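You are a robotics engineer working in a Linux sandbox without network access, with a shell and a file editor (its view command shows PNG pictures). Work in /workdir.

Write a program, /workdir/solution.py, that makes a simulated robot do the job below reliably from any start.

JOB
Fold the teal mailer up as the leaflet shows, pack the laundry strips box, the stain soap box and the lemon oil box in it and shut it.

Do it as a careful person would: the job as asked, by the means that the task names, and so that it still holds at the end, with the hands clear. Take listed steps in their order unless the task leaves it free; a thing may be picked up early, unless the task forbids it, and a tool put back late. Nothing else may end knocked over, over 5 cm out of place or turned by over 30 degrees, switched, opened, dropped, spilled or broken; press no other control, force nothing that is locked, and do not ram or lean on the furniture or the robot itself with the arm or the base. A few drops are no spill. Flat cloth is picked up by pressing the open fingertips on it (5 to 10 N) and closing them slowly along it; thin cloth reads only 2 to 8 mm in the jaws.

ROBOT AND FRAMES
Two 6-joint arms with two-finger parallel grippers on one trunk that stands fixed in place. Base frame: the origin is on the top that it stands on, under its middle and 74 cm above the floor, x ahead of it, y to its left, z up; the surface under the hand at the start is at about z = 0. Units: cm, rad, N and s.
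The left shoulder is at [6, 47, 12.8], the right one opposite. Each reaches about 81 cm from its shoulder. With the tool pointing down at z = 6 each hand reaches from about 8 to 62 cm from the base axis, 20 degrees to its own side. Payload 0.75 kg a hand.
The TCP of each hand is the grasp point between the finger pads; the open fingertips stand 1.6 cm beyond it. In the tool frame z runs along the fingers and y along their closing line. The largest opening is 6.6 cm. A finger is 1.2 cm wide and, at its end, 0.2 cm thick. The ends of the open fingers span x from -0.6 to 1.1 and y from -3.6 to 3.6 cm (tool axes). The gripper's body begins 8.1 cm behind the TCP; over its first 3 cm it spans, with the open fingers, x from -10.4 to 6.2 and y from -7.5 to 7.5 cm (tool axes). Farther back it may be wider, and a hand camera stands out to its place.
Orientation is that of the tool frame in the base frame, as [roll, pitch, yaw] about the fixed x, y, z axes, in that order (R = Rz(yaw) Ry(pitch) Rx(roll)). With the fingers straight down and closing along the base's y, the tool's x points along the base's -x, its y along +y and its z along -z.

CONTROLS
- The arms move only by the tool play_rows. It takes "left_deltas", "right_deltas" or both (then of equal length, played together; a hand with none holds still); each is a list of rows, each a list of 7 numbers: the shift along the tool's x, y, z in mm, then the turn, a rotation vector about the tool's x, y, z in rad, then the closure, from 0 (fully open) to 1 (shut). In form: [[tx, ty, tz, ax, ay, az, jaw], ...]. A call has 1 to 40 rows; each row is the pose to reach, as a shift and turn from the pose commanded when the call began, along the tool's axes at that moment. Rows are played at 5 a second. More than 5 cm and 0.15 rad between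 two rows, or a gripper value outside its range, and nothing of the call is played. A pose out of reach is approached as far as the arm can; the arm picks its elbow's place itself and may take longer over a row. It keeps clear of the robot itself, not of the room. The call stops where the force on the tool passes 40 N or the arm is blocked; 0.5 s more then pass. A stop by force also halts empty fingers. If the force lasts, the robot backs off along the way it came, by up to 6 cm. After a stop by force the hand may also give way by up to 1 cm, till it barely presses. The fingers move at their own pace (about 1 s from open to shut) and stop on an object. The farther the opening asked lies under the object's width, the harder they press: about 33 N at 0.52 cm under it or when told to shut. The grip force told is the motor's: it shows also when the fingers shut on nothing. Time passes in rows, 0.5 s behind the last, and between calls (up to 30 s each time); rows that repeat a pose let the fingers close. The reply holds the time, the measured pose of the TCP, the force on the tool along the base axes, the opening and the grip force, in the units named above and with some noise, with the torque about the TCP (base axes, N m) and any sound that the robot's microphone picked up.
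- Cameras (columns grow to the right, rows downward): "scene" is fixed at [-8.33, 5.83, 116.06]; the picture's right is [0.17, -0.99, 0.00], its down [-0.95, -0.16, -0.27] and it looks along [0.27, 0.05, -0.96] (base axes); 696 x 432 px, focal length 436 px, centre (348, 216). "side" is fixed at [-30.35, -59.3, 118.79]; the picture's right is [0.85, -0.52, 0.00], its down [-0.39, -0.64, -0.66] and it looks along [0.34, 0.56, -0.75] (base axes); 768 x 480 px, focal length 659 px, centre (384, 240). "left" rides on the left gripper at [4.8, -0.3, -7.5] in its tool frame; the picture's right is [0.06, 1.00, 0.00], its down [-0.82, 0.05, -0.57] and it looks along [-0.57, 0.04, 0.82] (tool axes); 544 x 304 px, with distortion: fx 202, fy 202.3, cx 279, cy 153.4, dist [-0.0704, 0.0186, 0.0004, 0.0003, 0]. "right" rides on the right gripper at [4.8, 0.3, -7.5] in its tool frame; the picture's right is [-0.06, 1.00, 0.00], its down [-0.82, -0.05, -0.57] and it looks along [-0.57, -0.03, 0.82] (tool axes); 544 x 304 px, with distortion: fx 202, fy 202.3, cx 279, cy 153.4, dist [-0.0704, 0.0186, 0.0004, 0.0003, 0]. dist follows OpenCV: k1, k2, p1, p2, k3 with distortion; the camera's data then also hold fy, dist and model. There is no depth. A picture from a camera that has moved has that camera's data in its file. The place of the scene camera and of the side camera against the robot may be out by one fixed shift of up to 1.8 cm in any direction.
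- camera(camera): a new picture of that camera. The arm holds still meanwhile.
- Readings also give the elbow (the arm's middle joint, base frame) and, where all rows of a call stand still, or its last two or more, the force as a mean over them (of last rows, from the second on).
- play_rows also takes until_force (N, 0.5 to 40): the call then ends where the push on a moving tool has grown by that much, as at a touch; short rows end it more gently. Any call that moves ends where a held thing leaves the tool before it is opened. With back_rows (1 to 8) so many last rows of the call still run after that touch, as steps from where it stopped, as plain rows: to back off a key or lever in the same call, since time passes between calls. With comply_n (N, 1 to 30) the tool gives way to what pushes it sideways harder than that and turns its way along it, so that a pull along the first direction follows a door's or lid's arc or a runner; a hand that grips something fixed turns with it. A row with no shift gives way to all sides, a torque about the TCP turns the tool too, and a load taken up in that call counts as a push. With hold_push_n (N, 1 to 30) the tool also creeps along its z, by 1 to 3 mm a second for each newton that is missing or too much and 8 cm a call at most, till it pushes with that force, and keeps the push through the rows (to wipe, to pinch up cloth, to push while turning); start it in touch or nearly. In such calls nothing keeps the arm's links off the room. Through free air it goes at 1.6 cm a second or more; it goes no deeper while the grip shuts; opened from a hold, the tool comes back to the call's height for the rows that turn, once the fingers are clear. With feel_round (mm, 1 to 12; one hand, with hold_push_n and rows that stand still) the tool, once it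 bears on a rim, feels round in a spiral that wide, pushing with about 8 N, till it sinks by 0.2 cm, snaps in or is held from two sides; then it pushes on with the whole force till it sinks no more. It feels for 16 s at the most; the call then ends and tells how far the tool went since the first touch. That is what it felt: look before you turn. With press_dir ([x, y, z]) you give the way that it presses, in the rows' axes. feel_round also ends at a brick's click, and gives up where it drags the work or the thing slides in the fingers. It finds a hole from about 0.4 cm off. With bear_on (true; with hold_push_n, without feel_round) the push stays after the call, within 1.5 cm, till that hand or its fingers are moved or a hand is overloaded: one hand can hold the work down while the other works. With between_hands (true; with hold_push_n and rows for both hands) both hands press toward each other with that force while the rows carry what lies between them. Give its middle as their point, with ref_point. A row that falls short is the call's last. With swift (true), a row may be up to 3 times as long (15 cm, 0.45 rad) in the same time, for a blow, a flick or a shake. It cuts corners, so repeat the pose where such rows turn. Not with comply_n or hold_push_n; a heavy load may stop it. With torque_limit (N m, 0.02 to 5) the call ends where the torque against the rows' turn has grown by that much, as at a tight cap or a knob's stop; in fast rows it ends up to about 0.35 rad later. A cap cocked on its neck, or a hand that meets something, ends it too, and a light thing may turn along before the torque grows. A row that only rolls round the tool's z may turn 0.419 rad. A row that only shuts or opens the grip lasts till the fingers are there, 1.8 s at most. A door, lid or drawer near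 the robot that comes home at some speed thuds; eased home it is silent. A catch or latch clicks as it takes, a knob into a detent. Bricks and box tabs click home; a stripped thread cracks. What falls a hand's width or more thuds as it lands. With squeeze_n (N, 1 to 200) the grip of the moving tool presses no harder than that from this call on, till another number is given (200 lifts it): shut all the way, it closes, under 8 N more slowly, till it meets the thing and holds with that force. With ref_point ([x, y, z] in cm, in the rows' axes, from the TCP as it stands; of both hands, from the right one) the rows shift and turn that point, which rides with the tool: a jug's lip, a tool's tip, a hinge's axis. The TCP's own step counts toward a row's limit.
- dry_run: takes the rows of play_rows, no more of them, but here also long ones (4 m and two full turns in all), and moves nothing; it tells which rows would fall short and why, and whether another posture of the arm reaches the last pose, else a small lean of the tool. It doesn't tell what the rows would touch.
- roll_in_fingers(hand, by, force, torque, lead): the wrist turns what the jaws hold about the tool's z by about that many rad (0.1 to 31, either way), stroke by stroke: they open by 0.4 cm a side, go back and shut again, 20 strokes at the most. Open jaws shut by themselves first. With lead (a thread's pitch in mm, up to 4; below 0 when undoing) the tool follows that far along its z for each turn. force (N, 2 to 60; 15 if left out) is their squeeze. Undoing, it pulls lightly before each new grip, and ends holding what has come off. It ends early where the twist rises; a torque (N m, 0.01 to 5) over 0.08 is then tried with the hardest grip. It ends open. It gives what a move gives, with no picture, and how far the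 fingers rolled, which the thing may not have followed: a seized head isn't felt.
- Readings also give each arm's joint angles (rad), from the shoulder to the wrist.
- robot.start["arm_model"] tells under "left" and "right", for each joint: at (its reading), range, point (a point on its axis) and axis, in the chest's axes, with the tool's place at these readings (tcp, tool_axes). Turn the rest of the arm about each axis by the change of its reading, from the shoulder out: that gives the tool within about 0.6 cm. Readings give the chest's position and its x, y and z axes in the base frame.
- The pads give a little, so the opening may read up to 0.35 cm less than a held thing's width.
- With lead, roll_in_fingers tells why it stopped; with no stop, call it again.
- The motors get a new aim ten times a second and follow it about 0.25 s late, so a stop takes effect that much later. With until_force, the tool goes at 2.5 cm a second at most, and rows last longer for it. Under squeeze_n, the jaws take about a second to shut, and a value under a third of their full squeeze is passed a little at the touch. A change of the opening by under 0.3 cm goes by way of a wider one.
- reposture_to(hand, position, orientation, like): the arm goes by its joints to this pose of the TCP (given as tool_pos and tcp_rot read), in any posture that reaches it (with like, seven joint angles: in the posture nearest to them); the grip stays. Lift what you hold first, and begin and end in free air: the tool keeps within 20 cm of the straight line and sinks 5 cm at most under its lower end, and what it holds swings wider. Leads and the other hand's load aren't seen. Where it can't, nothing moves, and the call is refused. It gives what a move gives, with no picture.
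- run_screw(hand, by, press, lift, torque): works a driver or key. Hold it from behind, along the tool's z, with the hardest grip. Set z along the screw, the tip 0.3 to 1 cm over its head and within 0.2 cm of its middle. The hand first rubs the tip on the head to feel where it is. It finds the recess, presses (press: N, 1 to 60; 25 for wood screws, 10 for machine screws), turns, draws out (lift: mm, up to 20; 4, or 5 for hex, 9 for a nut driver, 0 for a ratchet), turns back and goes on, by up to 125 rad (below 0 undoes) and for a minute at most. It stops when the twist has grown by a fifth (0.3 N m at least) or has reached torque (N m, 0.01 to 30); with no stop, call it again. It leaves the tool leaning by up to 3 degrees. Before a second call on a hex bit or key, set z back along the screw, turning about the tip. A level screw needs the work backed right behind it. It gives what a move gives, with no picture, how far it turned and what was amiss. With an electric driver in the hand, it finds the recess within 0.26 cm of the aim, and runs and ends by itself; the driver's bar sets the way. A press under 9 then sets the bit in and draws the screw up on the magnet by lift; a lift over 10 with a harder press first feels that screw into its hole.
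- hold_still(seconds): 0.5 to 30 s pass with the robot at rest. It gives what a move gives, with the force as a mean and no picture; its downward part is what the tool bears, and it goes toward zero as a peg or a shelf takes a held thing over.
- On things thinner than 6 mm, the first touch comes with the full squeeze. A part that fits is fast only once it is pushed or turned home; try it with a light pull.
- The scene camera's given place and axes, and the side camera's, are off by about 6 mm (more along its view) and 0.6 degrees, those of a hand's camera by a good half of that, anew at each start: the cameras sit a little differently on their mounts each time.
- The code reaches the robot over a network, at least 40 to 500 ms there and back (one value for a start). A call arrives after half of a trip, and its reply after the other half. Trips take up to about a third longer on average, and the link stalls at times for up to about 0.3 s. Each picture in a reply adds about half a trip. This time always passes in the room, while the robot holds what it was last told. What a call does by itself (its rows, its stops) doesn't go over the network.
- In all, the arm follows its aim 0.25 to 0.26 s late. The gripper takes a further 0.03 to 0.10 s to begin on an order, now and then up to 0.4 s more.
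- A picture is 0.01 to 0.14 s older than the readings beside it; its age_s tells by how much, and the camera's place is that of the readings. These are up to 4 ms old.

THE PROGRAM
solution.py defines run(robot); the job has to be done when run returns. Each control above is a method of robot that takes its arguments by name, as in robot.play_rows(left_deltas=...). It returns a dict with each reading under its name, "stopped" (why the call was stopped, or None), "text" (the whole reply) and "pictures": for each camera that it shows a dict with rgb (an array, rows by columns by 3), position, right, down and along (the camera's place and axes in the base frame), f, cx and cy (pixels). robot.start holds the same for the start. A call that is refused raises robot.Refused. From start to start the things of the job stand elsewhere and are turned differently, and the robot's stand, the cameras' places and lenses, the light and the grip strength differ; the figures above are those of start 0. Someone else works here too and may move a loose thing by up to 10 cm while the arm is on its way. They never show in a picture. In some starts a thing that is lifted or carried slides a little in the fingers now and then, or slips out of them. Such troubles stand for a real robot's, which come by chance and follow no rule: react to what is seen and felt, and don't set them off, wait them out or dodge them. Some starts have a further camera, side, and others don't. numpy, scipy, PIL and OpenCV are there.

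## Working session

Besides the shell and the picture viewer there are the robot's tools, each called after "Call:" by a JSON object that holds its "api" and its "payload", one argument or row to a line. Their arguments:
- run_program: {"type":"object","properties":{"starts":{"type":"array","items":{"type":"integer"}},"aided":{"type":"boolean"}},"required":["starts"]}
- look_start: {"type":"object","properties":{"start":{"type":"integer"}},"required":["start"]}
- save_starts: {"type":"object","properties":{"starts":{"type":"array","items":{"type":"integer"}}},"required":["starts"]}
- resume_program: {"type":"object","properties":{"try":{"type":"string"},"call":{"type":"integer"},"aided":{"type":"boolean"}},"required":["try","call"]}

Start 0 reads:
time_s: 0.0
left_tool_pos: [32.14, 26.83, 29.31]
left_tcp_rot: [3.133, -0.01, 3.14]
left_force: [-0.4, 0.4, -1.1]
left_wrist_torque: [-0.01, 0.03, 0.0]
left_grip_width: 6.56
left_gripper_force: 0.1
left_joint angles: [0.658, -0.066, 0.0, 1.431, 0.0, 1.791, 0.656]
left_elbow: [9.17, 44.59, 42.87]
right_tool_pos: [28.87, -1.6, 23.06]
right_tcp_rot: [-3.126, -0.007, -3.138]
right_force: [-0.9, 0.1, 0.9]
right_wrist_torque: [-0.03, 0.02, -0.02]
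right_grip_width: 6.6
right_gripper_force: 0.1
right_joint angles: [1.105, 0.649, 0.0, 0.581, 0.0, 1.927, 1.1]
right_elbow: [16.41, -26.62, 32.93]
chest position: [0.02, -0.01, 12.79]
chest axes: [[1.0, 0.0, 0.0], [0.0, 1.0, 0.0], [0.0, 0.0, 1.0]]
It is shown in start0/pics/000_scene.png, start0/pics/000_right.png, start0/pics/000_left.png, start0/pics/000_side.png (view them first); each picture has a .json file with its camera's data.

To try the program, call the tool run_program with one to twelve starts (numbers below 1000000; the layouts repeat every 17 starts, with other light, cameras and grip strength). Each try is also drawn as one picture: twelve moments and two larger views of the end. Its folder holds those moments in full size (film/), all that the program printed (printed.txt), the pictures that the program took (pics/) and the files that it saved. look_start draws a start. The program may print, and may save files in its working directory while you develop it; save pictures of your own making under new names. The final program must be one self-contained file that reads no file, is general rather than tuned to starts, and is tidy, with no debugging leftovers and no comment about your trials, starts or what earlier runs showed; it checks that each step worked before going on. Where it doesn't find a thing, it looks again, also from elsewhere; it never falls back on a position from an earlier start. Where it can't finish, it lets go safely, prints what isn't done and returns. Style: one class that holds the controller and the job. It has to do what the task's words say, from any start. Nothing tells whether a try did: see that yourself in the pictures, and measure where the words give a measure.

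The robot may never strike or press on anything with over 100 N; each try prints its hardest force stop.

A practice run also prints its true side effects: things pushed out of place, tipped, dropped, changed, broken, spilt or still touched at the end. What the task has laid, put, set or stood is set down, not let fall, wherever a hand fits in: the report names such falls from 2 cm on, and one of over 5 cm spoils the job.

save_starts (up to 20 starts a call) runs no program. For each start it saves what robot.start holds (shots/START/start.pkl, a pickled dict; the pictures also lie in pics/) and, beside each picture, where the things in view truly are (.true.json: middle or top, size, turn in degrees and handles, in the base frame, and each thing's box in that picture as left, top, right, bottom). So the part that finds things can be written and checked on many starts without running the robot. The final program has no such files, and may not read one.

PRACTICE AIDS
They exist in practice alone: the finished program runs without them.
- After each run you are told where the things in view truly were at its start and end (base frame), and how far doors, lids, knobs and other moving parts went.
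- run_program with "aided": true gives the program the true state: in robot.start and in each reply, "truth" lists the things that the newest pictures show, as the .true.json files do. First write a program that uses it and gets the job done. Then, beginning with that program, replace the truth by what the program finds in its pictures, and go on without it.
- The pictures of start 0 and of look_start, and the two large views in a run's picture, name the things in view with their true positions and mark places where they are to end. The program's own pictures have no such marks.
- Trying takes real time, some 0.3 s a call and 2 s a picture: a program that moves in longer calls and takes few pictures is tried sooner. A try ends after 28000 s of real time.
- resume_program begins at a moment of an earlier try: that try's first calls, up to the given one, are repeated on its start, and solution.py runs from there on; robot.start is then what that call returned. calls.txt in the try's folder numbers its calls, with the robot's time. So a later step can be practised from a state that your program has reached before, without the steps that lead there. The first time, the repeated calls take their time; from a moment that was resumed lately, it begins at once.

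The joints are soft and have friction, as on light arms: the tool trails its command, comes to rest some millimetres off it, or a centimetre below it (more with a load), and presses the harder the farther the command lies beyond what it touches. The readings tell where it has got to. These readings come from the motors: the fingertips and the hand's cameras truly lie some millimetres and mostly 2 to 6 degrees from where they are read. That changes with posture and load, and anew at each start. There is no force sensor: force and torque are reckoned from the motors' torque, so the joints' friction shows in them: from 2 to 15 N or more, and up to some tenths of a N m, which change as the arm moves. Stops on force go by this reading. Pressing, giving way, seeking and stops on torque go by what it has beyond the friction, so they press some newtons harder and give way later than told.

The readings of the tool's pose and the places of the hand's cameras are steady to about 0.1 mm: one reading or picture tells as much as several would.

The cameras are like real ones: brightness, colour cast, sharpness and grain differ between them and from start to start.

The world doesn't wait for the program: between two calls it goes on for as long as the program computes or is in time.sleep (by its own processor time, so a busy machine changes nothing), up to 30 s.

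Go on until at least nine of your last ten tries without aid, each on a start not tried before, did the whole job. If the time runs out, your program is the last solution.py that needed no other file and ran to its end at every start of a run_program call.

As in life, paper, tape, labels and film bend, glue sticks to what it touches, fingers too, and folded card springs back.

```bash
cd /workdir; ls -laR . | head -50; nproc; free -g; python3 -V; pip list 2>/dev/null
```

```text
.:
total 16
drwxr-xr-x  4 agent agent 4096 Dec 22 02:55 .
drwxr-xr-x 22 root  root  4096 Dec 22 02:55 ..
drwxr-xr-x  2 agent agent 4096 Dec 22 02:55 pics
drwxr-xr-x  3 agent agent 4096 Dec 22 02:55 start0

./pics:
total 8
drwxr-xr-x 2 agent agent 4096 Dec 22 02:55 .
drwxr-xr-x 4 agent agent 4096 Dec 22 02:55 ..

./start0:
total 12
drwxr-xr-x 3 agent agent 4096 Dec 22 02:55 .
drwxr-xr-x 4 agent agent 4096 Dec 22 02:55 ..
drwxr-xr-x 2 agent agent 4096 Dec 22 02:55 pics

./start0/pics:
total 1292
drwxr-xr-x 2 agent agent   4096 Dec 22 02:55 .
drwxr-xr-x 3 agent agent   4096 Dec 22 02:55 ..
-rw-r--r-- 1 agent agent    273 Jan  1  1970 000_left.json
-rw-r--r-- 1 agent agent 196896 Jan  1  1970 000_left.png
-rw-r--r-- 1 agent agent    273 Jan  1  1970 000_right.json
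-rw-r--r-- 1 agent agent 193691 Jan  1  1970 000_right.png
-rw-r--r-- 1 agent agent    193 Jan  1  1970 000_scene.json
-rw-r--r-- 1 agent agent 405580 Jan  1  1970 000_scene.png
-rw-r--r-- 1 agent agent    196 Jan  1  1970 000_side.json
-rw-r--r-- 1 agent agent 489745 Jan  1  1970 000_side.png
2
               total        used        free      shared  buff/cache   available
Mem:               3           0           3           0           0           3
Swap:              0           0           0
Python 3.13.15
```

View /workdir/start0/pics/000_scene.png

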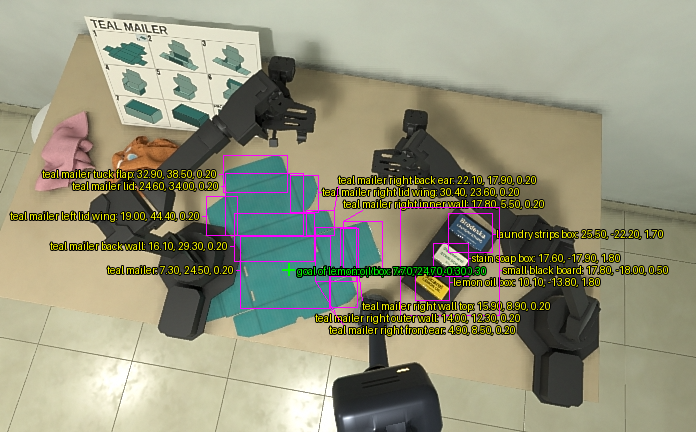

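View /workdir/start0/pics/000_side.png

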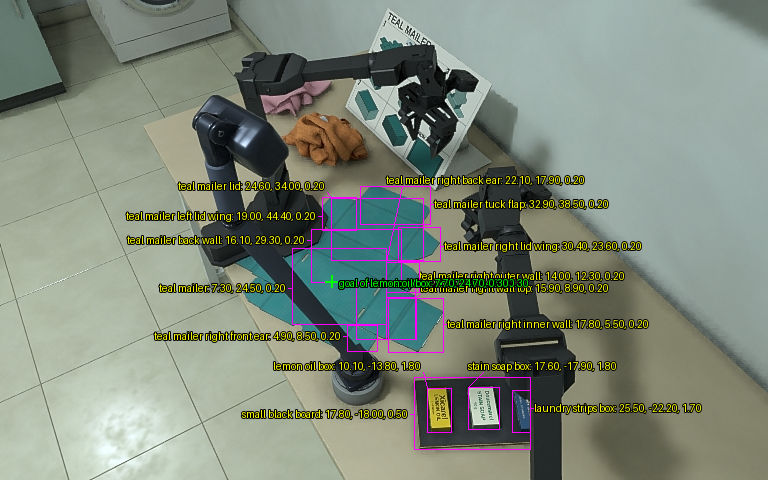

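View /workdir/start0/pics/000_left.png

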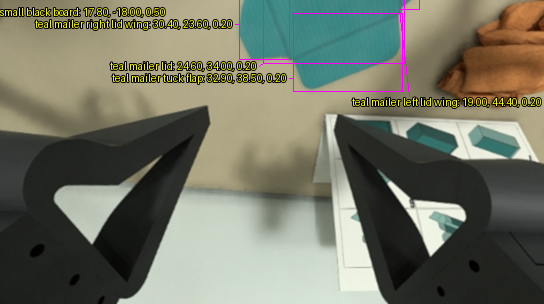

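View /workdir/start0/pics/000_right.png

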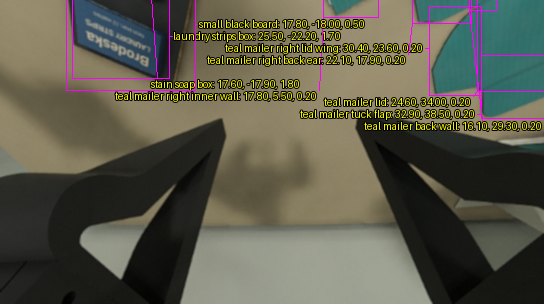

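Call:
{"api": "save_starts", "payload": {
  "starts": [0,1,2,3,4,5,6,7,8,9,10,11,12,13,14,15,16]
}}

```text
shots/0: start.pkl, pics/000_scene.true.json, pics/000_right.true.json, pics/000_left.true.json, pics/000_side.true.json
shots/1: start.pkl, pics/000_scene.true.json, pics/000_right.true.json, pics/000_left.true.json, pics/000_side.true.json
shots/2: start.pkl, pics/000_scene.true.json, pics/000_right.true.json, pics/000_left.true.json, pics/000_side.true.json
shots/3: start.pkl, pics/000_scene.true.json, pics/000_right.true.json, pics/000_left.true.json, pics/000_side.true.json
shots/4: start.pkl, pics/000_scene.true.json, pics/000_right.true.json, pics/000_left.true.json, pics/000_side.true.json
shots/5: start.pkl, pics/000_scene.true.json, pics/000_right.true.json, pics/000_left.true.json, pics/000_side.true.json
shots/6: start.pkl, pics/000_scene.true.json, pics/000_right.true.json, pics/000_left.true.json, pics/000_side.true.json
shots/7: start.pkl, pics/000_scene.true.json, pics/000_right.true.json, pics/000_left.true.json, pics/000_side.true.json
shots/8: start.pkl, pics/000_scene.true.json, pics/000_right.true.json, pics/000_left.true.json, pics/000_side.true.json
shots/9: start.pkl, pics/000_scene.true.json, pics/000_right.true.json, pics/000_left.true.json, pics/000_side.true.json
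shots/10: start.pkl, pics/000_scene.true.json, pics/000_right.true.json, pics/000_left.true.json, pics/000_side.true.json
shots/11: start.pkl, pics/000_scene.true.json, pics/000_right.true.json, pics/000_left.true.json, pics/000_side.true.json
shots/12: start.pkl, pics/000_scene.true.json, pics/000_right.true.json, pics/000_left.true.json, pics/000_side.true.json
shots/13: start.pkl, pics/000_scene.true.json, pics/000_right.true.json, pics/000_left.true.json, pics/000_side.true.json
shots/14: start.pkl, pics/000_scene.true.json, pics/000_right.true.json, pics/000_left.true.json, pics/000_side.true.json
shots/15: start.pkl, pics/000_scene.true.json, pics/000_right.true.json, pics/000_left.true.json, pics/000_side.true.json
shots/16: start.pkl, pics/000_scene.true.json, pics/000_right.true.json, pics/000_left.true.json, pics/000_side.true.json
```

```bash
cd /workdir; cat start0/pics/*.json; python3 -c "
import numpy, scipy, PIL, cv2
print(numpy.__version__, scipy.__version__, PIL.__version__, cv2.__version__)
"; python3 -c "import matplotlib" ; python3 -c "import mujoco"; which gcc g++
```

```text
{"position": [27.45, 26.57, 36.81], "right": [-0.0586, 0.9983, 0.0103], "down": [0.8218, 0.0424, 0.5681], "along": [0.5666, 0.0418, -0.8229], "f": 202.0, "cx": 279.0, "cy": 153.4, "fy": 202.3, "dist": [-0.0704, 0.0186, 0.0004, 0.0003, 0], "model": "radial", "age_s": 0.038}{"position": [24.18, -1.22, 30.51], "right": [0.0561, 0.9983, -0.015], "down": [0.8204, -0.0376, 0.5706], "along": [0.569, -0.0443, -0.8211], "f": 202.0, "cx": 279.0, "cy": 153.4, "fy": 202.3, "dist": [-0.0704, 0.0186, 0.0004, 0.0003, 0], "model": "radial", "age_s": 0.043}{"position": [-8.33, 5.83, 116.06], "right": [0.1666, -0.986, 0.0], "down": [-0.949, -0.1604, -0.2716], "along": [0.2678, 0.0453, -0.9624],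 "f": 436.1, "cx": 348.0, "cy": 216.0, "age_s": 0.087}{"position": [-30.35, -59.3, 118.79], "right": [0.8547, -0.5192, 0.0], "down": [-0.3907, -0.6431, -0.6586], "along": [0.342, 0.5629, -0.7525], "f": 659.4, "cx": 384.0, "cy": 240.0, "age_s": 0.056}2.3.5 1.16.1 12.3.0 4.12.0Traceback (most recent call last):
  File "<string>", line 1, in <module>
    import matplotlib
ModuleNotFoundError: No module named 'matplotlib'
which: no gcc in (/usr/local/sbin:/usr/local/bin:/usr/sbin:/usr/bin:/sbin:/bin)
which: no g++ in (/usr/local/sbin:/usr/local/bin:/usr/sbin:/usr/bin:/sbin:/bin)
```

```bash
cd /workdir; ls -la shots/0 shots/0/pics; python3 -c "
import pickle, numpy as np
s=pickle.load(open('shots/0/start.pkl','rb'))
for k,v in s.items():
    if k=='pictures':
        for c,p in v.items(): print(c,{kk:(vv if kk!='rgb' else vv.shape) for kk,vv in p.items()})
    else: print(k,repr(v))
"; cat shots/0/pics/000_scene.true.json
```

```text
shots/0:
total 2948
drwxr-xr-x  3 agent agent    4096 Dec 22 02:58 .
drwxr-xr-x 19 agent agent    4096 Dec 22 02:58 ..
drwxr-xr-x  2 agent agent    4096 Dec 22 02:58 pics
-rw-r--r--  1 agent agent 3005430 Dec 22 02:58 start.pkl

shots/0/pics:
total 1276
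drwxr-xr-x 2 agent agent   4096 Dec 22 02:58 .
drwxr-xr-x 3 agent agent   4096 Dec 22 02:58 ..
-rw-r--r-- 1 agent agent    273 Jan  1  1970 000_left.json
-rw-r--r-- 1 agent agent 195164 Jan  1  1970 000_left.png
-rw-r--r-- 1 agent agent   2917 Jan  1  1970 000_left.true.json
-rw-r--r-- 1 agent agent    273 Jan  1  1970 000_right.json
-rw-r--r-- 1 agent agent 183846 Jan  1  1970 000_right.png
-rw-r--r-- 1 agent agent   3025 Jan  1  1970 000_right.true.json
-rw-r--r-- 1 agent agent    193 Jan  1  1970 000_scene.json
-rw-r--r-- 1 agent agent 400477 Jan  1  1970 000_scene.png
-rw-r--r-- 1 agent agent   3219 Jan  1  1970 000_scene.true.json
-rw-r--r-- 1 agent agent    196 Jan  1  1970 000_side.json
-rw-r--r-- 1 agent agent 480031 Jan  1  1970 000_side.png
-rw-r--r-- 1 agent agent   3219 Jan  1  1970 000_side.true.json
stopped None
text 'time_s: 0.0\nleft_tool_pos: [32.14, 26.83, 29.31]\nleft_tcp_rot: [3.133, -0.01, 3.14]\nleft_force: [-0.4, 0.4, -1.1]\nleft_wrist_torque: [-0.01, 0.03, 0.0]\nleft_grip_width: 6.56\nleft_gripper_force: 0.1\nleft_joint angles: [0.658, -0.066, 0.0, 1.431, 0.0, 1.791, 0.656]\nleft_elbow: [9.17, 44.59, 42.87]\nright_tool_pos: [28.87, -1.6, 23.06]\nright_tcp_rot: [-3.126, -0.007, -3.138]\nright_force: [-0.9, 0.1, 0.9]\nright_wrist_torque: [-0.03, 0.02, -0.02]\nright_grip_width: 6.6\nright_gripper_force: 0.1\nright_joint angles: [1.105, 0.649, 0.0, 0.581, 0.0, 1.927, 1.1]\nright_elbow: [16.41, -26.62, 32.93]\nchest position: [0.02, -0.01, 12.79]\nchest axes: [[1.0, 0.0, 0.0], [0.0, 1.0, 0.0], [0.0, 0.0, 1.0]]'
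time_s 0.0
left_tool_pos [32.14, 26.83, 29.31]
left_tcp_rot [3.133, -0.01, 3.14]
left_force [-0.4, 0.4, -1.1]
left_wrist_torque [-0.01, 0.03, 0.0]
left_grip_width 6.56
left_gripper_force 0.1
left_joint angles [0.658, -0.066, 0.0, 1.431, 0.0, 1.791, 0.656]
left_elbow [9.17, 44.59, 42.87]
right_tool_pos [28.87, -1.6, 23.06]
right_tcp_rot [-3.126, -0.007, -3.138]
right_force [-0.9, 0.1, 0.9]
right_wrist_torque [-0.03, 0.02, -0.02]
right_grip_width 6.6
right_gripper_force 0.1
right_joint angles [1.105, 0.649, 0.0, 0.581, 0.0, 1.927, 1.1]
right_elbow [16.41, -26.62, 32.93]
chest position [0.02, -0.01, 12.79]
chest axes [[1.0, 0.0, 0.0], [0.0, 1.0, 0.0], [0.0, 0.0, 1.0]]
scene {'position': array([ -8.33,   5.83, 116.06]), 'right': array([ 0.1666, -0.986 ,  0.    ]), 'down': array([-0.949 , -0.1604, -0.2716]), 'along': array([ 0.2678,  0.0453, -0.9624]), 'f': 436.1, 'cx': 348.0, 'cy': 216.0, 'age_s': 0.087, 'rgb': (432, 696, 3)}
right {'position': array([24.18, -1.22, 30.51]), 'right': array([ 0.0561,  0.9983, -0.015 ]), 'down': array([ 0.8204, -0.0376,  0.5706]), 'along': array([ 0.569 , -0.0443, -0.8211]), 'f': 202.0, 'cx': 279.0, 'cy': 153.4, 'fy': 202.3, 'dist': array([-0.0704,  0.0186,  0.0004,  0.0003,  0.    ]), 'model': 'radial', 'age_s': 0.043, 'rgb': (304, 544, 3)}
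left {'position': array([27.45, 26.57, 36.81]), 'right': array([-0.0586,  0.9983,  0.0103]), 'down': array([0.8218, 0.0424, 0.5681]), 'along': array([ 0.5666,  0.0418, -0.8229]), 'f': 202.0, 'cx': 279.0, 'cy': 153.4, 'fy': 202.3, 'dist': array([-0.0704,  0.0186,  0.0004,  0.0003,  0.    ]), 'model': 'radial', 'age_s': 0.038, 'rgb': (304, 544, 3)}
side {'position': array([-30.35, -59.3 , 118.79]), 'right': array([ 0.8547, -0.5192,  0.    ]), 'down': array([-0.3907, -0.6431, -0.6586]), 'along': array([ 0.342 ,  0.5629, -0.7525]), 'f': 659.4, 'cx': 384.0, 'cy': 240.0, 'age_s': 0.056, 'rgb': (480, 768, 3)}
arm_model {'left': {'at': [0.65851, -0.06702, 0.0, 1.43187, -0.0007, 1.79141, 0.65607], 'range': [[-3.05433, 3.05433], [-1.81514, 1.22173], [0.0, 0.0], [0.03491, 3.10669], [-3.05433, 3.05433], [-1.8326, 2.19911], [-3.05433, 3.05433]], 'point': [[6.0, 47.0, -4.8], [6.0, 47.0, 0.0], [6.0, 47.0, 0.0], [9.11, 44.59, 30.34], [24.59, 32.62, 34.42], [32.34, 26.63, 36.47], [32.22, 26.73, 26.0]], 'axis': [[0.0, 0.0, -1.0], [0.6119, 0.7909, 0.0], [0.0, 0.0, 0.0], [0.6119, 0.7909, 0.0], [-0.7742, 0.599, -0.2045], [0.6118, 0.791, 0.0007], [0.0113, -0.0096, 0.9999]], 'slides': [False, False, False, False, False, False, False], 'tcp': [32.12, 26.82, 16.5], 'tool_axes': [[-0.9999, 0.0015, 0.0105], [0.0016, 1.0, 0.0096], [-0.0105, 0.0096, -0.9999]]}, 'right': {'at': [1.10427, 0.65014, 0.0, 0.58172, 0.0007, 1.92684, 1.10026], 'range': [[-3.05433, 3.05433], [-1.81514, 1.22173], [0.0, 0.0], [0.03491, 3.10669], [-3.05433, 3.05433], [-1.8326, 2.19911], [-3.05433, 3.05433]], 'point': [[6.0, -47.0, -4.8], [6.0, -47.0, 0.0], [6.0, -47.0, 0.0], [16.3, -26.55, 20.28], [24.79, -9.7, 26.93], [29.03, -1.28, 30.26], [28.94, -1.44, 19.78]], 'axis': [[0.0, 0.0, 1.0], [-0.8931, 0.4498, 0.0], [0.0, 0.0, 0.0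], [-0.8931, 0.4498, 0.0], [0.4242, 0.8423, 0.3325], [-0.8932, 0.4496, 0.0007], [-0.0083, -0.0149, -0.9999]], 'slides': [False, False, False, False, False, False, False], 'tcp': [28.87, -1.58, 10.28], 'tool_axes': [[-1.0, -0.0033, 0.0076], [-0.0035, 0.9999, -0.0149], [-0.0075, -0.0149, -0.9999]]}}
{"time_s": 0.0, "things": [{"name": "teal mailer", "centre": [7.3, 24.5, 0.2], "size": [20.6, 12.8, 0.3], "yaw": -61.0, "tilt": 0, "foot_top_z": [0.0, 0.3], "box": [240, 236, 330, 308]}, {"name": "laundry strips box", "centre": [25.5, -22.2, 1.7], "size": [10.0, 5.4, 1.6], "yaw": -119.0, "tilt": 0, "foot_top_z": [0.9, 2.5], "box": [448, 213, 492, 252]}, {"name": "teal mailer inside", "top": [7.7, 24.7, 0.3], "size": [16.2, 10.1], "yaw": -61.0}, {"name": "stain soap box", "centre": [17.6, -17.9, 1.8], "size": [7.8, 4.8, 1.7], "yaw": -119.0, "tilt": 0, "foot_top_z": [0.9, 2.6], "box": [433, 243, 468, 276]}, {"name": "lemon oil box", "centre": [10.1, -13.8, 1.8], "size": [8.2, 3.6, 1.7], "yaw": -119.0, "tilt": 0, "foot_top_z": [0.9, 2.6], "box": [415, 269, 449, 300]}, {"name": "teal mailer right inner wall", "centre": [17.8, 5.5, 0.2], "handles": [[19.1, 3.1, 0.2]], "moves": "turns", "axis": [-0.88, -0.48, 0.0], "pivot": [16.1, 8.6, 0.2], "now": 0.0, "shut_open": [90.0, 0.0], "box": [343, 221, 382, 270]}, {"name": "teal mailer right wall top", "centre": [15.9, 8.9, 0.2], "moves": "turns", "axis": [-0.88, -0.48, 0.0], "pivot": [15.7, 9.2, 0.2], "now": 0.0, "shut_open": [90.0, 0.0], "box": [340, 228, 358, 271]}, {"name": "teal mailer right lid wing", "centre": [30.4, 23.6, 0.2], "handles": [[32.9, 21.8, 0.2]], "moves": "turns", "axis": [-0.88, -0.48, 0.0], "pivot": [28.9, 25.8, 0.2], "now": 0.0, "shut_open": [90.0, 0.0], "box": [290, 175, 318, 212]}, {"name": "small black board", "centre":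 [17.8, -18.0, 0.5], "size": [14.0, 26.0, 0.9], "yaw": -119.0, "tilt": 0, "foot_top_z": [0.0, 0.9], "box": [400, 207, 499, 315]}, {"name": "teal mailer right outer wall", "centre": [14.0, 12.3, 0.2], "moves": "turns", "axis": [-0.88, -0.48, 0.0], "pivot": [12.3, 15.4, 0.2], "now": 0.0, "shut_open": [90.0, 0.0], "box": [315, 227, 356, 281]}, {"name": "teal mailer right back ear", "centre": [22.1, 17.9, 0.2], "handles": [[22.9, 15.7, 0.2]], "moves": "turns", "axis": [-0.88, -0.48, 0.0], "pivot": [20.9, 20.5, 0.2], "now": 0.0, "shut_open": [90.0, 0.0], "box": [306, 210, 334, 235]}, {"name": "teal mailer lid", "centre": [24.6, 34.0, 0.2], "moves": "turns", "axis": [0.48, -0.88, 0.0], "pivot": [19.2, 31.0, 0.2], "now": -0.0, "shut_open": [90.0, 0.0], "box": [225, 173, 303, 235]}, {"name": "teal mailer tuck flap", "centre": [32.9, 38.5, 0.2], "handles": [[35.0, 39.7, 0.2]], "moves": "turns", "axis": [0.48, -0.88, 0.0], "pivot": [30.1, 37.0, 0.2], "now": -0.0, "shut_open": [90.0, 0.0], "box": [223, 155, 287, 192]}, {"name": "teal mailer back wall", "centre": [16.1, 29.3, 0.2], "moves": "turns", "axis": [0.48, -0.88, 0.0], "pivot": [12.9, 27.6, 0.2], "now": -0.0, "shut_open": [90.0, 0.0], "box": [234, 213, 314, 261]}, {"name": "teal mailer right front ear", "centre": [4.9, 8.5, 0.2], "handles": [[6.4, 6.6, 0.2]], "moves": "turns", "axis": [-0.88, -0.48, 0.0], "pivot": [3.4, 10.9, 0.2], "now": -0.0, "shut_open": [90.0, 0.0], "box": [329, 276, 357, 307]}, {"name": "teal mailer left lid wing", "centre": [19.0, 44.4, 0.2], "handles": [[18.8, 47.4, 0.2]], "moves": "turns", "axis": [0.88, 0.48, 0.0], "pivot": [20.1, 42.0, 0.2], "now": 0.0, "shut_open": [90.0, 0.0], "box": [206, 196, 237, 235]}]}
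```

```bash
cd /workdir; mkdir -p tmp; python3 -c "
import pickle, numpy as np, cv2, json
ims=[]
for i in range(17):
    s=pickle.load(open(f'shots/{i}/start.pkl','rb'))
    im=s['pictures']['scene']['rgb'][:,:,::-1].copy()
    cv2.putText(im,str(i),(5,25),0,1,(0,0,255),2)
    ims.append(im)
    p=s['pictures']['scene']
    print(i,list(s['pictures']),p['position'],p['along'],p['f'],im.shape,s['left_tool_pos'],s['right_tool_pos'],s['chest position'], s['arm_model']['left']['point'][1], s['arm_model']['right']['point'][1])
    T={}
    for c in s['pictures']:
        for t in json.load(open(f'shots/{i}/pics/000_{c}.true.json'))['things']: T[t['name']]=t
    for n,t in T.items():
        if 'size' in t: print('    ',n,t.get('centre',t.get('top')),t['size'],t['yaw'])
for k in range(3):
    g=ims[k*6:(k+1)*6]
    while len(g)<6: g.append(np.zeros_like(ims[0]))
    g=[cv2.resize(x,(696,432)) for x in g]
    cv2.imwrite(f'tmp/m{k}.png',np.vstack([np.hstack(g[0:2]),np.hstack(g[2:4]),np.hstack(g[4:6])]))
"
```

```text
0 ['scene', 'right', 'left', 'side'] [ -8.33   5.83 116.06] [ 0.2678  0.0453 -0.9624] 436.1 (432, 696, 3) [32.14, 26.83, 29.31] [28.87, -1.6, 23.06] [0.02, -0.01, 12.79] [6.0, 47.0, 0.0] [6.0, -47.0, 0.0]
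     teal mailer [7.3, 24.5, 0.2] [20.6, 12.8, 0.3] -61.0
     laundry strips box [25.5, -22.2, 1.7] [10.0, 5.4, 1.6] -119.0
     teal mailer inside [7.7, 24.7, 0.3] [16.2, 10.1] -61.0
     stain soap box [17.6, -17.9, 1.8] [7.8, 4.8, 1.7] -119.0
     lemon oil box [10.1, -13.8, 1.8] [8.2, 3.6, 1.7] -119.0
     small black board [17.8, -18.0, 0.5] [14.0, 26.0, 0.9] -119.0
1 ['scene', 'right', 'left', 'side'] [ 47.42  30.77 100.87] [-0.4176 -0.3905 -0.8205] 388.1 (432, 696, 3) [33.25, 11.59, 20.64] [30.92, -17.1, 27.99] [-0.01, -0.02, 12.79] [6.0, 47.0, 0.0] [6.0, -47.0, 0.0]
     teal mailer [10.0, -22.6, 0.2] [20.6, 12.8, 0.3] 87.0
     laundry strips box [5.9, 29.0, 1.7] [10.0, 5.4, 1.6] -11.0
     teal mailer inside [9.6, -22.5, 0.3] [16.2, 10.1] 87.0
     stain soap box [4.1, 20.1, 1.8] [7.8, 4.8, 1.7] -11.0
     lemon oil box [2.4, 11.8, 1.8] [8.2, 3.6, 1.7] -11.0
     small black board [4.2, 20.4, 0.5] [14.0, 26.0, 0.9] -11.0
2 ['scene', 'right', 'left', 'side'] [-10.67  24.67 120.42] [ 0.2454 -0.0278 -0.969 ] 523.4 (432, 696, 3) [34.13, 8.64, 23.71] [29.06, -20.07, 26.91] [-0.0, -0.01, 12.8] [6.0, 47.0, 0.0] [6.0, -47.0, 0.0]
     teal mailer [10.8, 20.3, 0.2] [20.6, 12.8, 0.3] -111.0
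     laundry strips box [27.7, -22.1, 1.7] [10.0, 5.4, 1.6] -76.0
     teal mailer inside [11.2, 20.2, 0.3] [16.2, 10.1] -111.0
     stain soap box [18.9, -24.3, 1.8] [7.8, 4.8, 1.7] -76.0
     lemon oil box [10.7, -26.4, 1.8] [8.2, 3.6, 1.7] -76.0
     small black board [19.2, -24.3, 0.5] [14.0, 26.0, 0.9] -76.0
3 ['scene', 'right', 'left', 'side'] [-17.72  -2.06 113.81] [ 0.3624  0.1539 -0.9192] 468.9 (432, 696, 3) [30.73, 28.43, 29.01] [34.2, -8.49, 20.53] [0.02, 0.01, 12.8] [6.0, 47.0, 0.0] [6.0, -47.0, 0.0]
     teal mailer [6.5, 22.9, 0.2] [20.6, 12.8, 0.3] -78.0
     laundry strips box [26.9, -7.0, 1.7] [10.0, 5.4, 1.6] -23.0
     teal mailer inside [6.9, 23.0, 0.3] [16.2, 10.1] -78.0
     stain soap box [23.4, -15.4, 1.8] [7.8, 4.8, 1.7] -23.0
     lemon oil box [20.1, -23.2, 1.8] [8.2, 3.6, 1.7] -23.0
     small black board [23.5, -15.1, 0.5] [14.0, 26.0, 0.9] -23.0
4 ['scene', 'right', 'left', 'side'] [ -9.14 -11.66 109.21] [ 0.2575  0.2337 -0.9376] 358.6 (432, 696, 3) [30.63, 17.59, 29.06] [34.51, -7.66, 20.54] [-0.01, -0.0, 12.8] [6.0, 47.0, 0.0] [6.0, -47.0, 0.0]
     teal mailer [10.0, 23.1, 0.2] [20.6, 12.8, 0.3] -64.0
     laundry strips box [16.9, -22.8, 1.7] [10.0, 5.4, 1.6] 128.0
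     teal mailer inside [10.4, 23.3, 0.3] [16.2, 10.1] -64.0
     stain soap box [24.1, -17.3, 1.8] [7.8, 4.8, 1.7] 128.0
     lemon oil box [30.9, -12.1, 1.8] [8.2, 3.6, 1.7] 128.0
     small black board [23.9, -17.4, 0.5] [14.0, 26.0, 0.9] 128.0
5 ['scene', 'right', 'left', 'side'] [-21.58   2.82 153.34] [ 0.3154  0.117  -0.9417] 559.5 (432, 696, 3) [34.31, 23.87, 24.06] [34.99, -4.67, 20.49] [0.0, 0.01, 12.81] [6.0, 47.0, 0.0] [6.0, -47.0, 0.0]
     teal mailer [9.7, 28.1, 0.2] [20.6, 12.8, 0.3] -90.0
     laundry strips box [15.1, -15.4, 1.7] [10.0, 5.4, 1.6] 72.0
     teal mailer inside [10.1, 28.1, 0.3] [16.2, 10.1] -90.0
     stain soap box [23.7, -18.2, 1.8] [7.8, 4.8, 1.7] 72.0
     lemon oil box [31.8, -20.7, 1.8] [8.2, 3.6, 1.7] 72.0
     small black board [23.5, -18.1, 0.5] [14.0, 26.0, 0.9] 72.0
6 ['scene', 'right', 'left', 'side'] [ -9.5   29.83 123.16] [ 0.1906 -0.0213 -0.9814] 515.7 (432, 696, 3) [32.74, 13.27, 27.85] [32.96, -12.52, 20.61] [0.0, 0.02, 12.8] [6.0, 47.0, 0.0] [6.0, -47.0, 0.0]
     teal mailer [3.7, 18.8, 0.2] [20.6, 12.8, 0.3] -95.0
     laundry strips box [25.3, -28.4, 1.7] [10.0, 5.4, 1.6] 179.0
     teal mailer inside [4.1, 18.8, 0.3] [16.2, 10.1] -95.0
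     stain soap box [25.6, -19.3, 1.8] [7.8, 4.8, 1.7] 179.0
     lemon oil box [25.8, -10.8, 1.8] [8.2, 3.6, 1.7] 179.0
     small black board [25.6, -19.6, 0.5] [14.0, 26.0, 0.9] 179.0
7 ['scene', 'right', 'left', 'side'] [-16.52  -4.73 117.49] [ 0.3368  0.0631 -0.9395] 450.2 (432, 696, 3) [28.79, -1.17, 20.49] [37.58, -36.29, 23.82] [0.01, -0.03, 12.81] [6.0, 47.0, 0.0] [6.0, -47.0, 0.0]
     teal mailer [5.0, 18.2, 0.2] [20.6, 12.8, 0.3] -104.0
     laundry strips box [9.4, -23.9, 1.7] [10.0, 5.4, 1.6] 73.0
     teal mailer inside [5.4, 18.1, 0.3] [16.2, 10.1] -104.0
     stain soap box [18.1, -26.6, 1.8] [7.8, 4.8, 1.7] 73.0
     lemon oil box [26.2, -29.1, 1.8] [8.2, 3.6, 1.7] 73.0
     small black board [17.8, -26.5, 0.5] [14.0, 26.0, 0.9] 73.0
8 ['scene', 'right', 'left', 'side'] [-53.38 -79.29  93.77] [ 0.4851  0.6376 -0.5984] 593.5 (432, 696, 3) [33.35, 11.36, 20.62] [32.84, -12.86, 20.61] [0.01, -0.0, 12.8] [6.0, 47.0, 0.0] [6.0, -47.0, 0.0]
     teal mailer [8.5, 25.8, 0.2] [20.6, 12.8, 0.3] -61.0
     laundry strips box [10.3, -20.3, 1.7] [10.0, 5.4, 1.6] 50.0
     teal mailer inside [8.9, 26.0, 0.3] [16.2, 10.1] -61.0
     stain soap box [17.3, -26.1, 1.8] [7.8, 4.8, 1.7] 50.0
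     lemon oil box [23.9, -31.6, 1.8] [8.2, 3.6, 1.7] 50.0
     small black board [17.1, -25.9, 0.5] [14.0, 26.0, 0.9] 50.0
9 ['scene', 'right', 'left', 'side'] [ -2.91 -41.29 106.25] [ 0.0818  0.504  -0.8598] 378.7 (432, 696, 3) [35.14, 3.13, 20.42] [30.63, -28.52, 31.78] [0.01, -0.02, 12.8] [6.0, 47.0, 0.0] [6.0, -47.0, 0.0]
     teal mailer [6.6, 21.0, 0.2] [20.6, 12.8, 0.3] -85.0
     laundry strips box [1.5, -21.1, 1.7] [10.0, 5.4, 1.6] 63.0
     teal mailer inside [7.0, 21.0, 0.3] [16.2, 10.1] -85.0
     stain soap box [9.6, -25.3, 1.8] [7.8, 4.8, 1.7] 63.0
     lemon oil box [17.1, -29.1, 1.8] [8.2, 3.6, 1.7] 63.0
     small black board [9.3, -25.1, 0.5] [14.0, 26.0, 0.9] 63.0
10 ['scene', 'right', 'left', 'side'] [  4.14   0.45 114.87] [ 0.1997  0.048  -0.9787] 336.0 (432, 696, 3) [33.18, 11.8, 23.0] [39.37, -23.77, 20.71] [-0.0, -0.01, 12.8] [6.0, 47.0, 0.0] [6.0, -47.0, 0.0]
     teal mailer [14.0, 18.4, 0.2] [20.6, 12.8, 0.3] -109.0
     laundry strips box [8.8, -20.2, 1.7] [10.0, 5.4, 1.6] 90.0
     teal mailer inside [14.4, 18.3, 0.3] [16.2, 10.1] -109.0
     stain soap box [17.9, -20.1, 1.8] [7.8, 4.8, 1.7] 90.0
     lemon oil box [26.4, -20.1, 1.8] [8.2, 3.6, 1.7] 90.0
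     small black board [17.6, -20.1, 0.5] [14.0, 26.0, 0.9] 90.0
11 ['scene', 'right', 'left', 'side'] [ -9.36  -7.33 112.48] [ 0.2216  0.1631 -0.9614] 337.0 (432, 696, 3) [37.8, 17.56, 20.59] [30.67, -17.4, 25.62] [-0.0, 0.01, 12.79] [6.0, 47.0, 0.0] [6.0, -47.0, 0.0]
     teal mailer [4.9, 18.8, 0.2] [20.6, 12.8, 0.3] -85.0
     laundry strips box [18.1, -20.0, 1.7] [10.0, 5.4, 1.6] -95.0
     teal mailer inside [5.3, 18.9, 0.3] [16.2, 10.1] -85.0
     stain soap box [9.0, -19.1, 1.8] [7.8, 4.8, 1.7] -95.0
     lemon oil box [0.6, -18.3, 1.8] [8.2, 3.6, 1.7] -95.0
     small black board [9.3, -19.1, 0.5] [14.0, 26.0, 0.9] -95.0
     leaflet [55.6, 46.4, 13.3] [42.0, 19.3, 26.5] -93.0
12 ['scene', 'right', 'left', 'side'] [-75.03 -65.28 155.15] [ 0.471   0.4079 -0.7821] 593.5 (432, 696, 3) [39.56, 47.09, 23.9] [34.61, -33.07, 24.53] [0.0, -0.01, 12.78] [6.0, 47.0, 0.0] [6.0, -47.0, 0.0]
     teal mailer [0.8, 24.6, 0.2] [20.6, 12.8, 0.3] -72.0
     laundry strips box [1.0, -28.2, 1.7] [10.0, 5.4, 1.6] 82.0
     teal mailer inside [1.2, 24.7, 0.3] [16.2, 10.1] -72.0
     stain soap box [10.0, -29.4, 1.8] [7.8, 4.8, 1.7] 82.0
     lemon oil box [18.4, -30.6, 1.8] [8.2, 3.6, 1.7] 82.0
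     leaflet [52.7, 54.1, 13.3] [42.0, 19.3, 26.5] -95.0
     small black board [9.7, -29.4, 0.5] [14.0, 26.0, 0.9] 82.0
13 ['scene', 'right', 'left', 'side'] [ -4.5  -15.7  117.94] [ 0.2068  0.1578 -0.9656] 299.9 (432, 696, 3) [34.99, 3.85, 20.46] [31.31, -27.74, 24.39] [-0.01, 0.01, 12.81] [6.0, 47.0, 0.0] [6.0, -47.0, 0.0]
     teal mailer [11.2, 21.4, 0.2] [20.6, 12.8, 0.3] -81.0
     laundry strips box [1.9, -29.4, 1.7] [10.0, 5.4, 1.6] 99.0
     teal mailer inside [11.6, 21.5, 0.3] [16.2, 10.1] -81.0
     stain soap box [10.9, -27.9, 1.8] [7.8, 4.8, 1.7] 99.0
     lemon oil box [19.3, -26.5, 1.8] [8.2, 3.6, 1.7] 99.0
     small black board [10.6, -27.9, 0.5] [14.0, 26.0, 0.9] 99.0
14 ['scene', 'right', 'left', 'side'] [  4.5   16.15 124.11] [ 0.1915  0.0479 -0.9803] 467.1 (432, 696, 3) [37.42, 32.59, 24.15] [28.88, -0.75, 20.48] [-0.0, 0.01, 12.79] [6.0, 47.0, 0.0] [6.0, -47.0, 0.0]
     teal mailer [11.2, 28.6, 0.2] [20.6, 12.8, 0.3] -110.0
     laundry strips box [23.7, -23.2, 1.7] [10.0, 5.4, 1.6] -160.0
     teal mailer inside [11.5, 28.4, 0.3] [16.2, 10.1] -110.0
     stain soap box [20.6, -14.6, 1.8] [7.8, 4.8, 1.7] -160.0
     lemon oil box [17.7, -6.6, 1.8] [8.2, 3.6, 1.7] -160.0
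     small black board [20.7, -14.9, 0.5] [14.0, 26.0, 0.9] -160.0
15 ['scene', 'right', 'left', 'side'] [-13.96  -1.95 117.67] [ 0.263   0.1031 -0.9593] 373.4 (432, 696, 3) [34.14, 8.63, 20.53] [30.83, -17.2, 25.53] [0.0, 0.0, 12.81] [6.0, 47.0, 0.0] [6.0, -47.0, 0.0]
     teal mailer [2.5, 20.1, 0.2] [20.6, 12.8, 0.3] -87.0
     laundry strips box [5.3, -25.3, 1.7] [10.0, 5.4, 1.6] 106.0
     teal mailer inside [2.9, 20.2, 0.3] [16.2, 10.1] -87.0
     stain soap box [14.1, -22.9, 1.8] [7.8, 4.8, 1.7] 106.0
     lemon oil box [22.3, -20.6, 1.8] [8.2, 3.6, 1.7] 106.0
     small black board [13.8, -23.0, 0.5] [14.0, 26.0, 0.9] 106.0
16 ['scene', 'right', 'left', 'side'] [-31.77 -54.68  71.16] [ 0.422   0.6821 -0.5973] 507.3 (432, 696, 3) [36.52, 20.16, 20.64] [34.58, -6.99, 20.5] [-0.01, -0.01, 12.8] [6.0, 47.0, 0.0] [6.0, -47.0, 0.0]
     teal mailer [-0.1, 24.9, 0.2] [20.6, 12.8, 0.3] -74.0
     laundry strips box [13.5, -20.8, 1.7] [10.0, 5.4, 1.6] 85.0
     teal mailer inside [0.3, 25.0, 0.3] [16.2, 10.1] -74.0
     stain soap box [22.5, -21.6, 1.8] [7.8, 4.8, 1.7] 85.0
     lemon oil box [31.0, -22.4, 1.8] [8.2, 3.6, 1.7] 85.0
     small black board [22.2, -21.6, 0.5] [14.0, 26.0, 0.9] 85.0
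```

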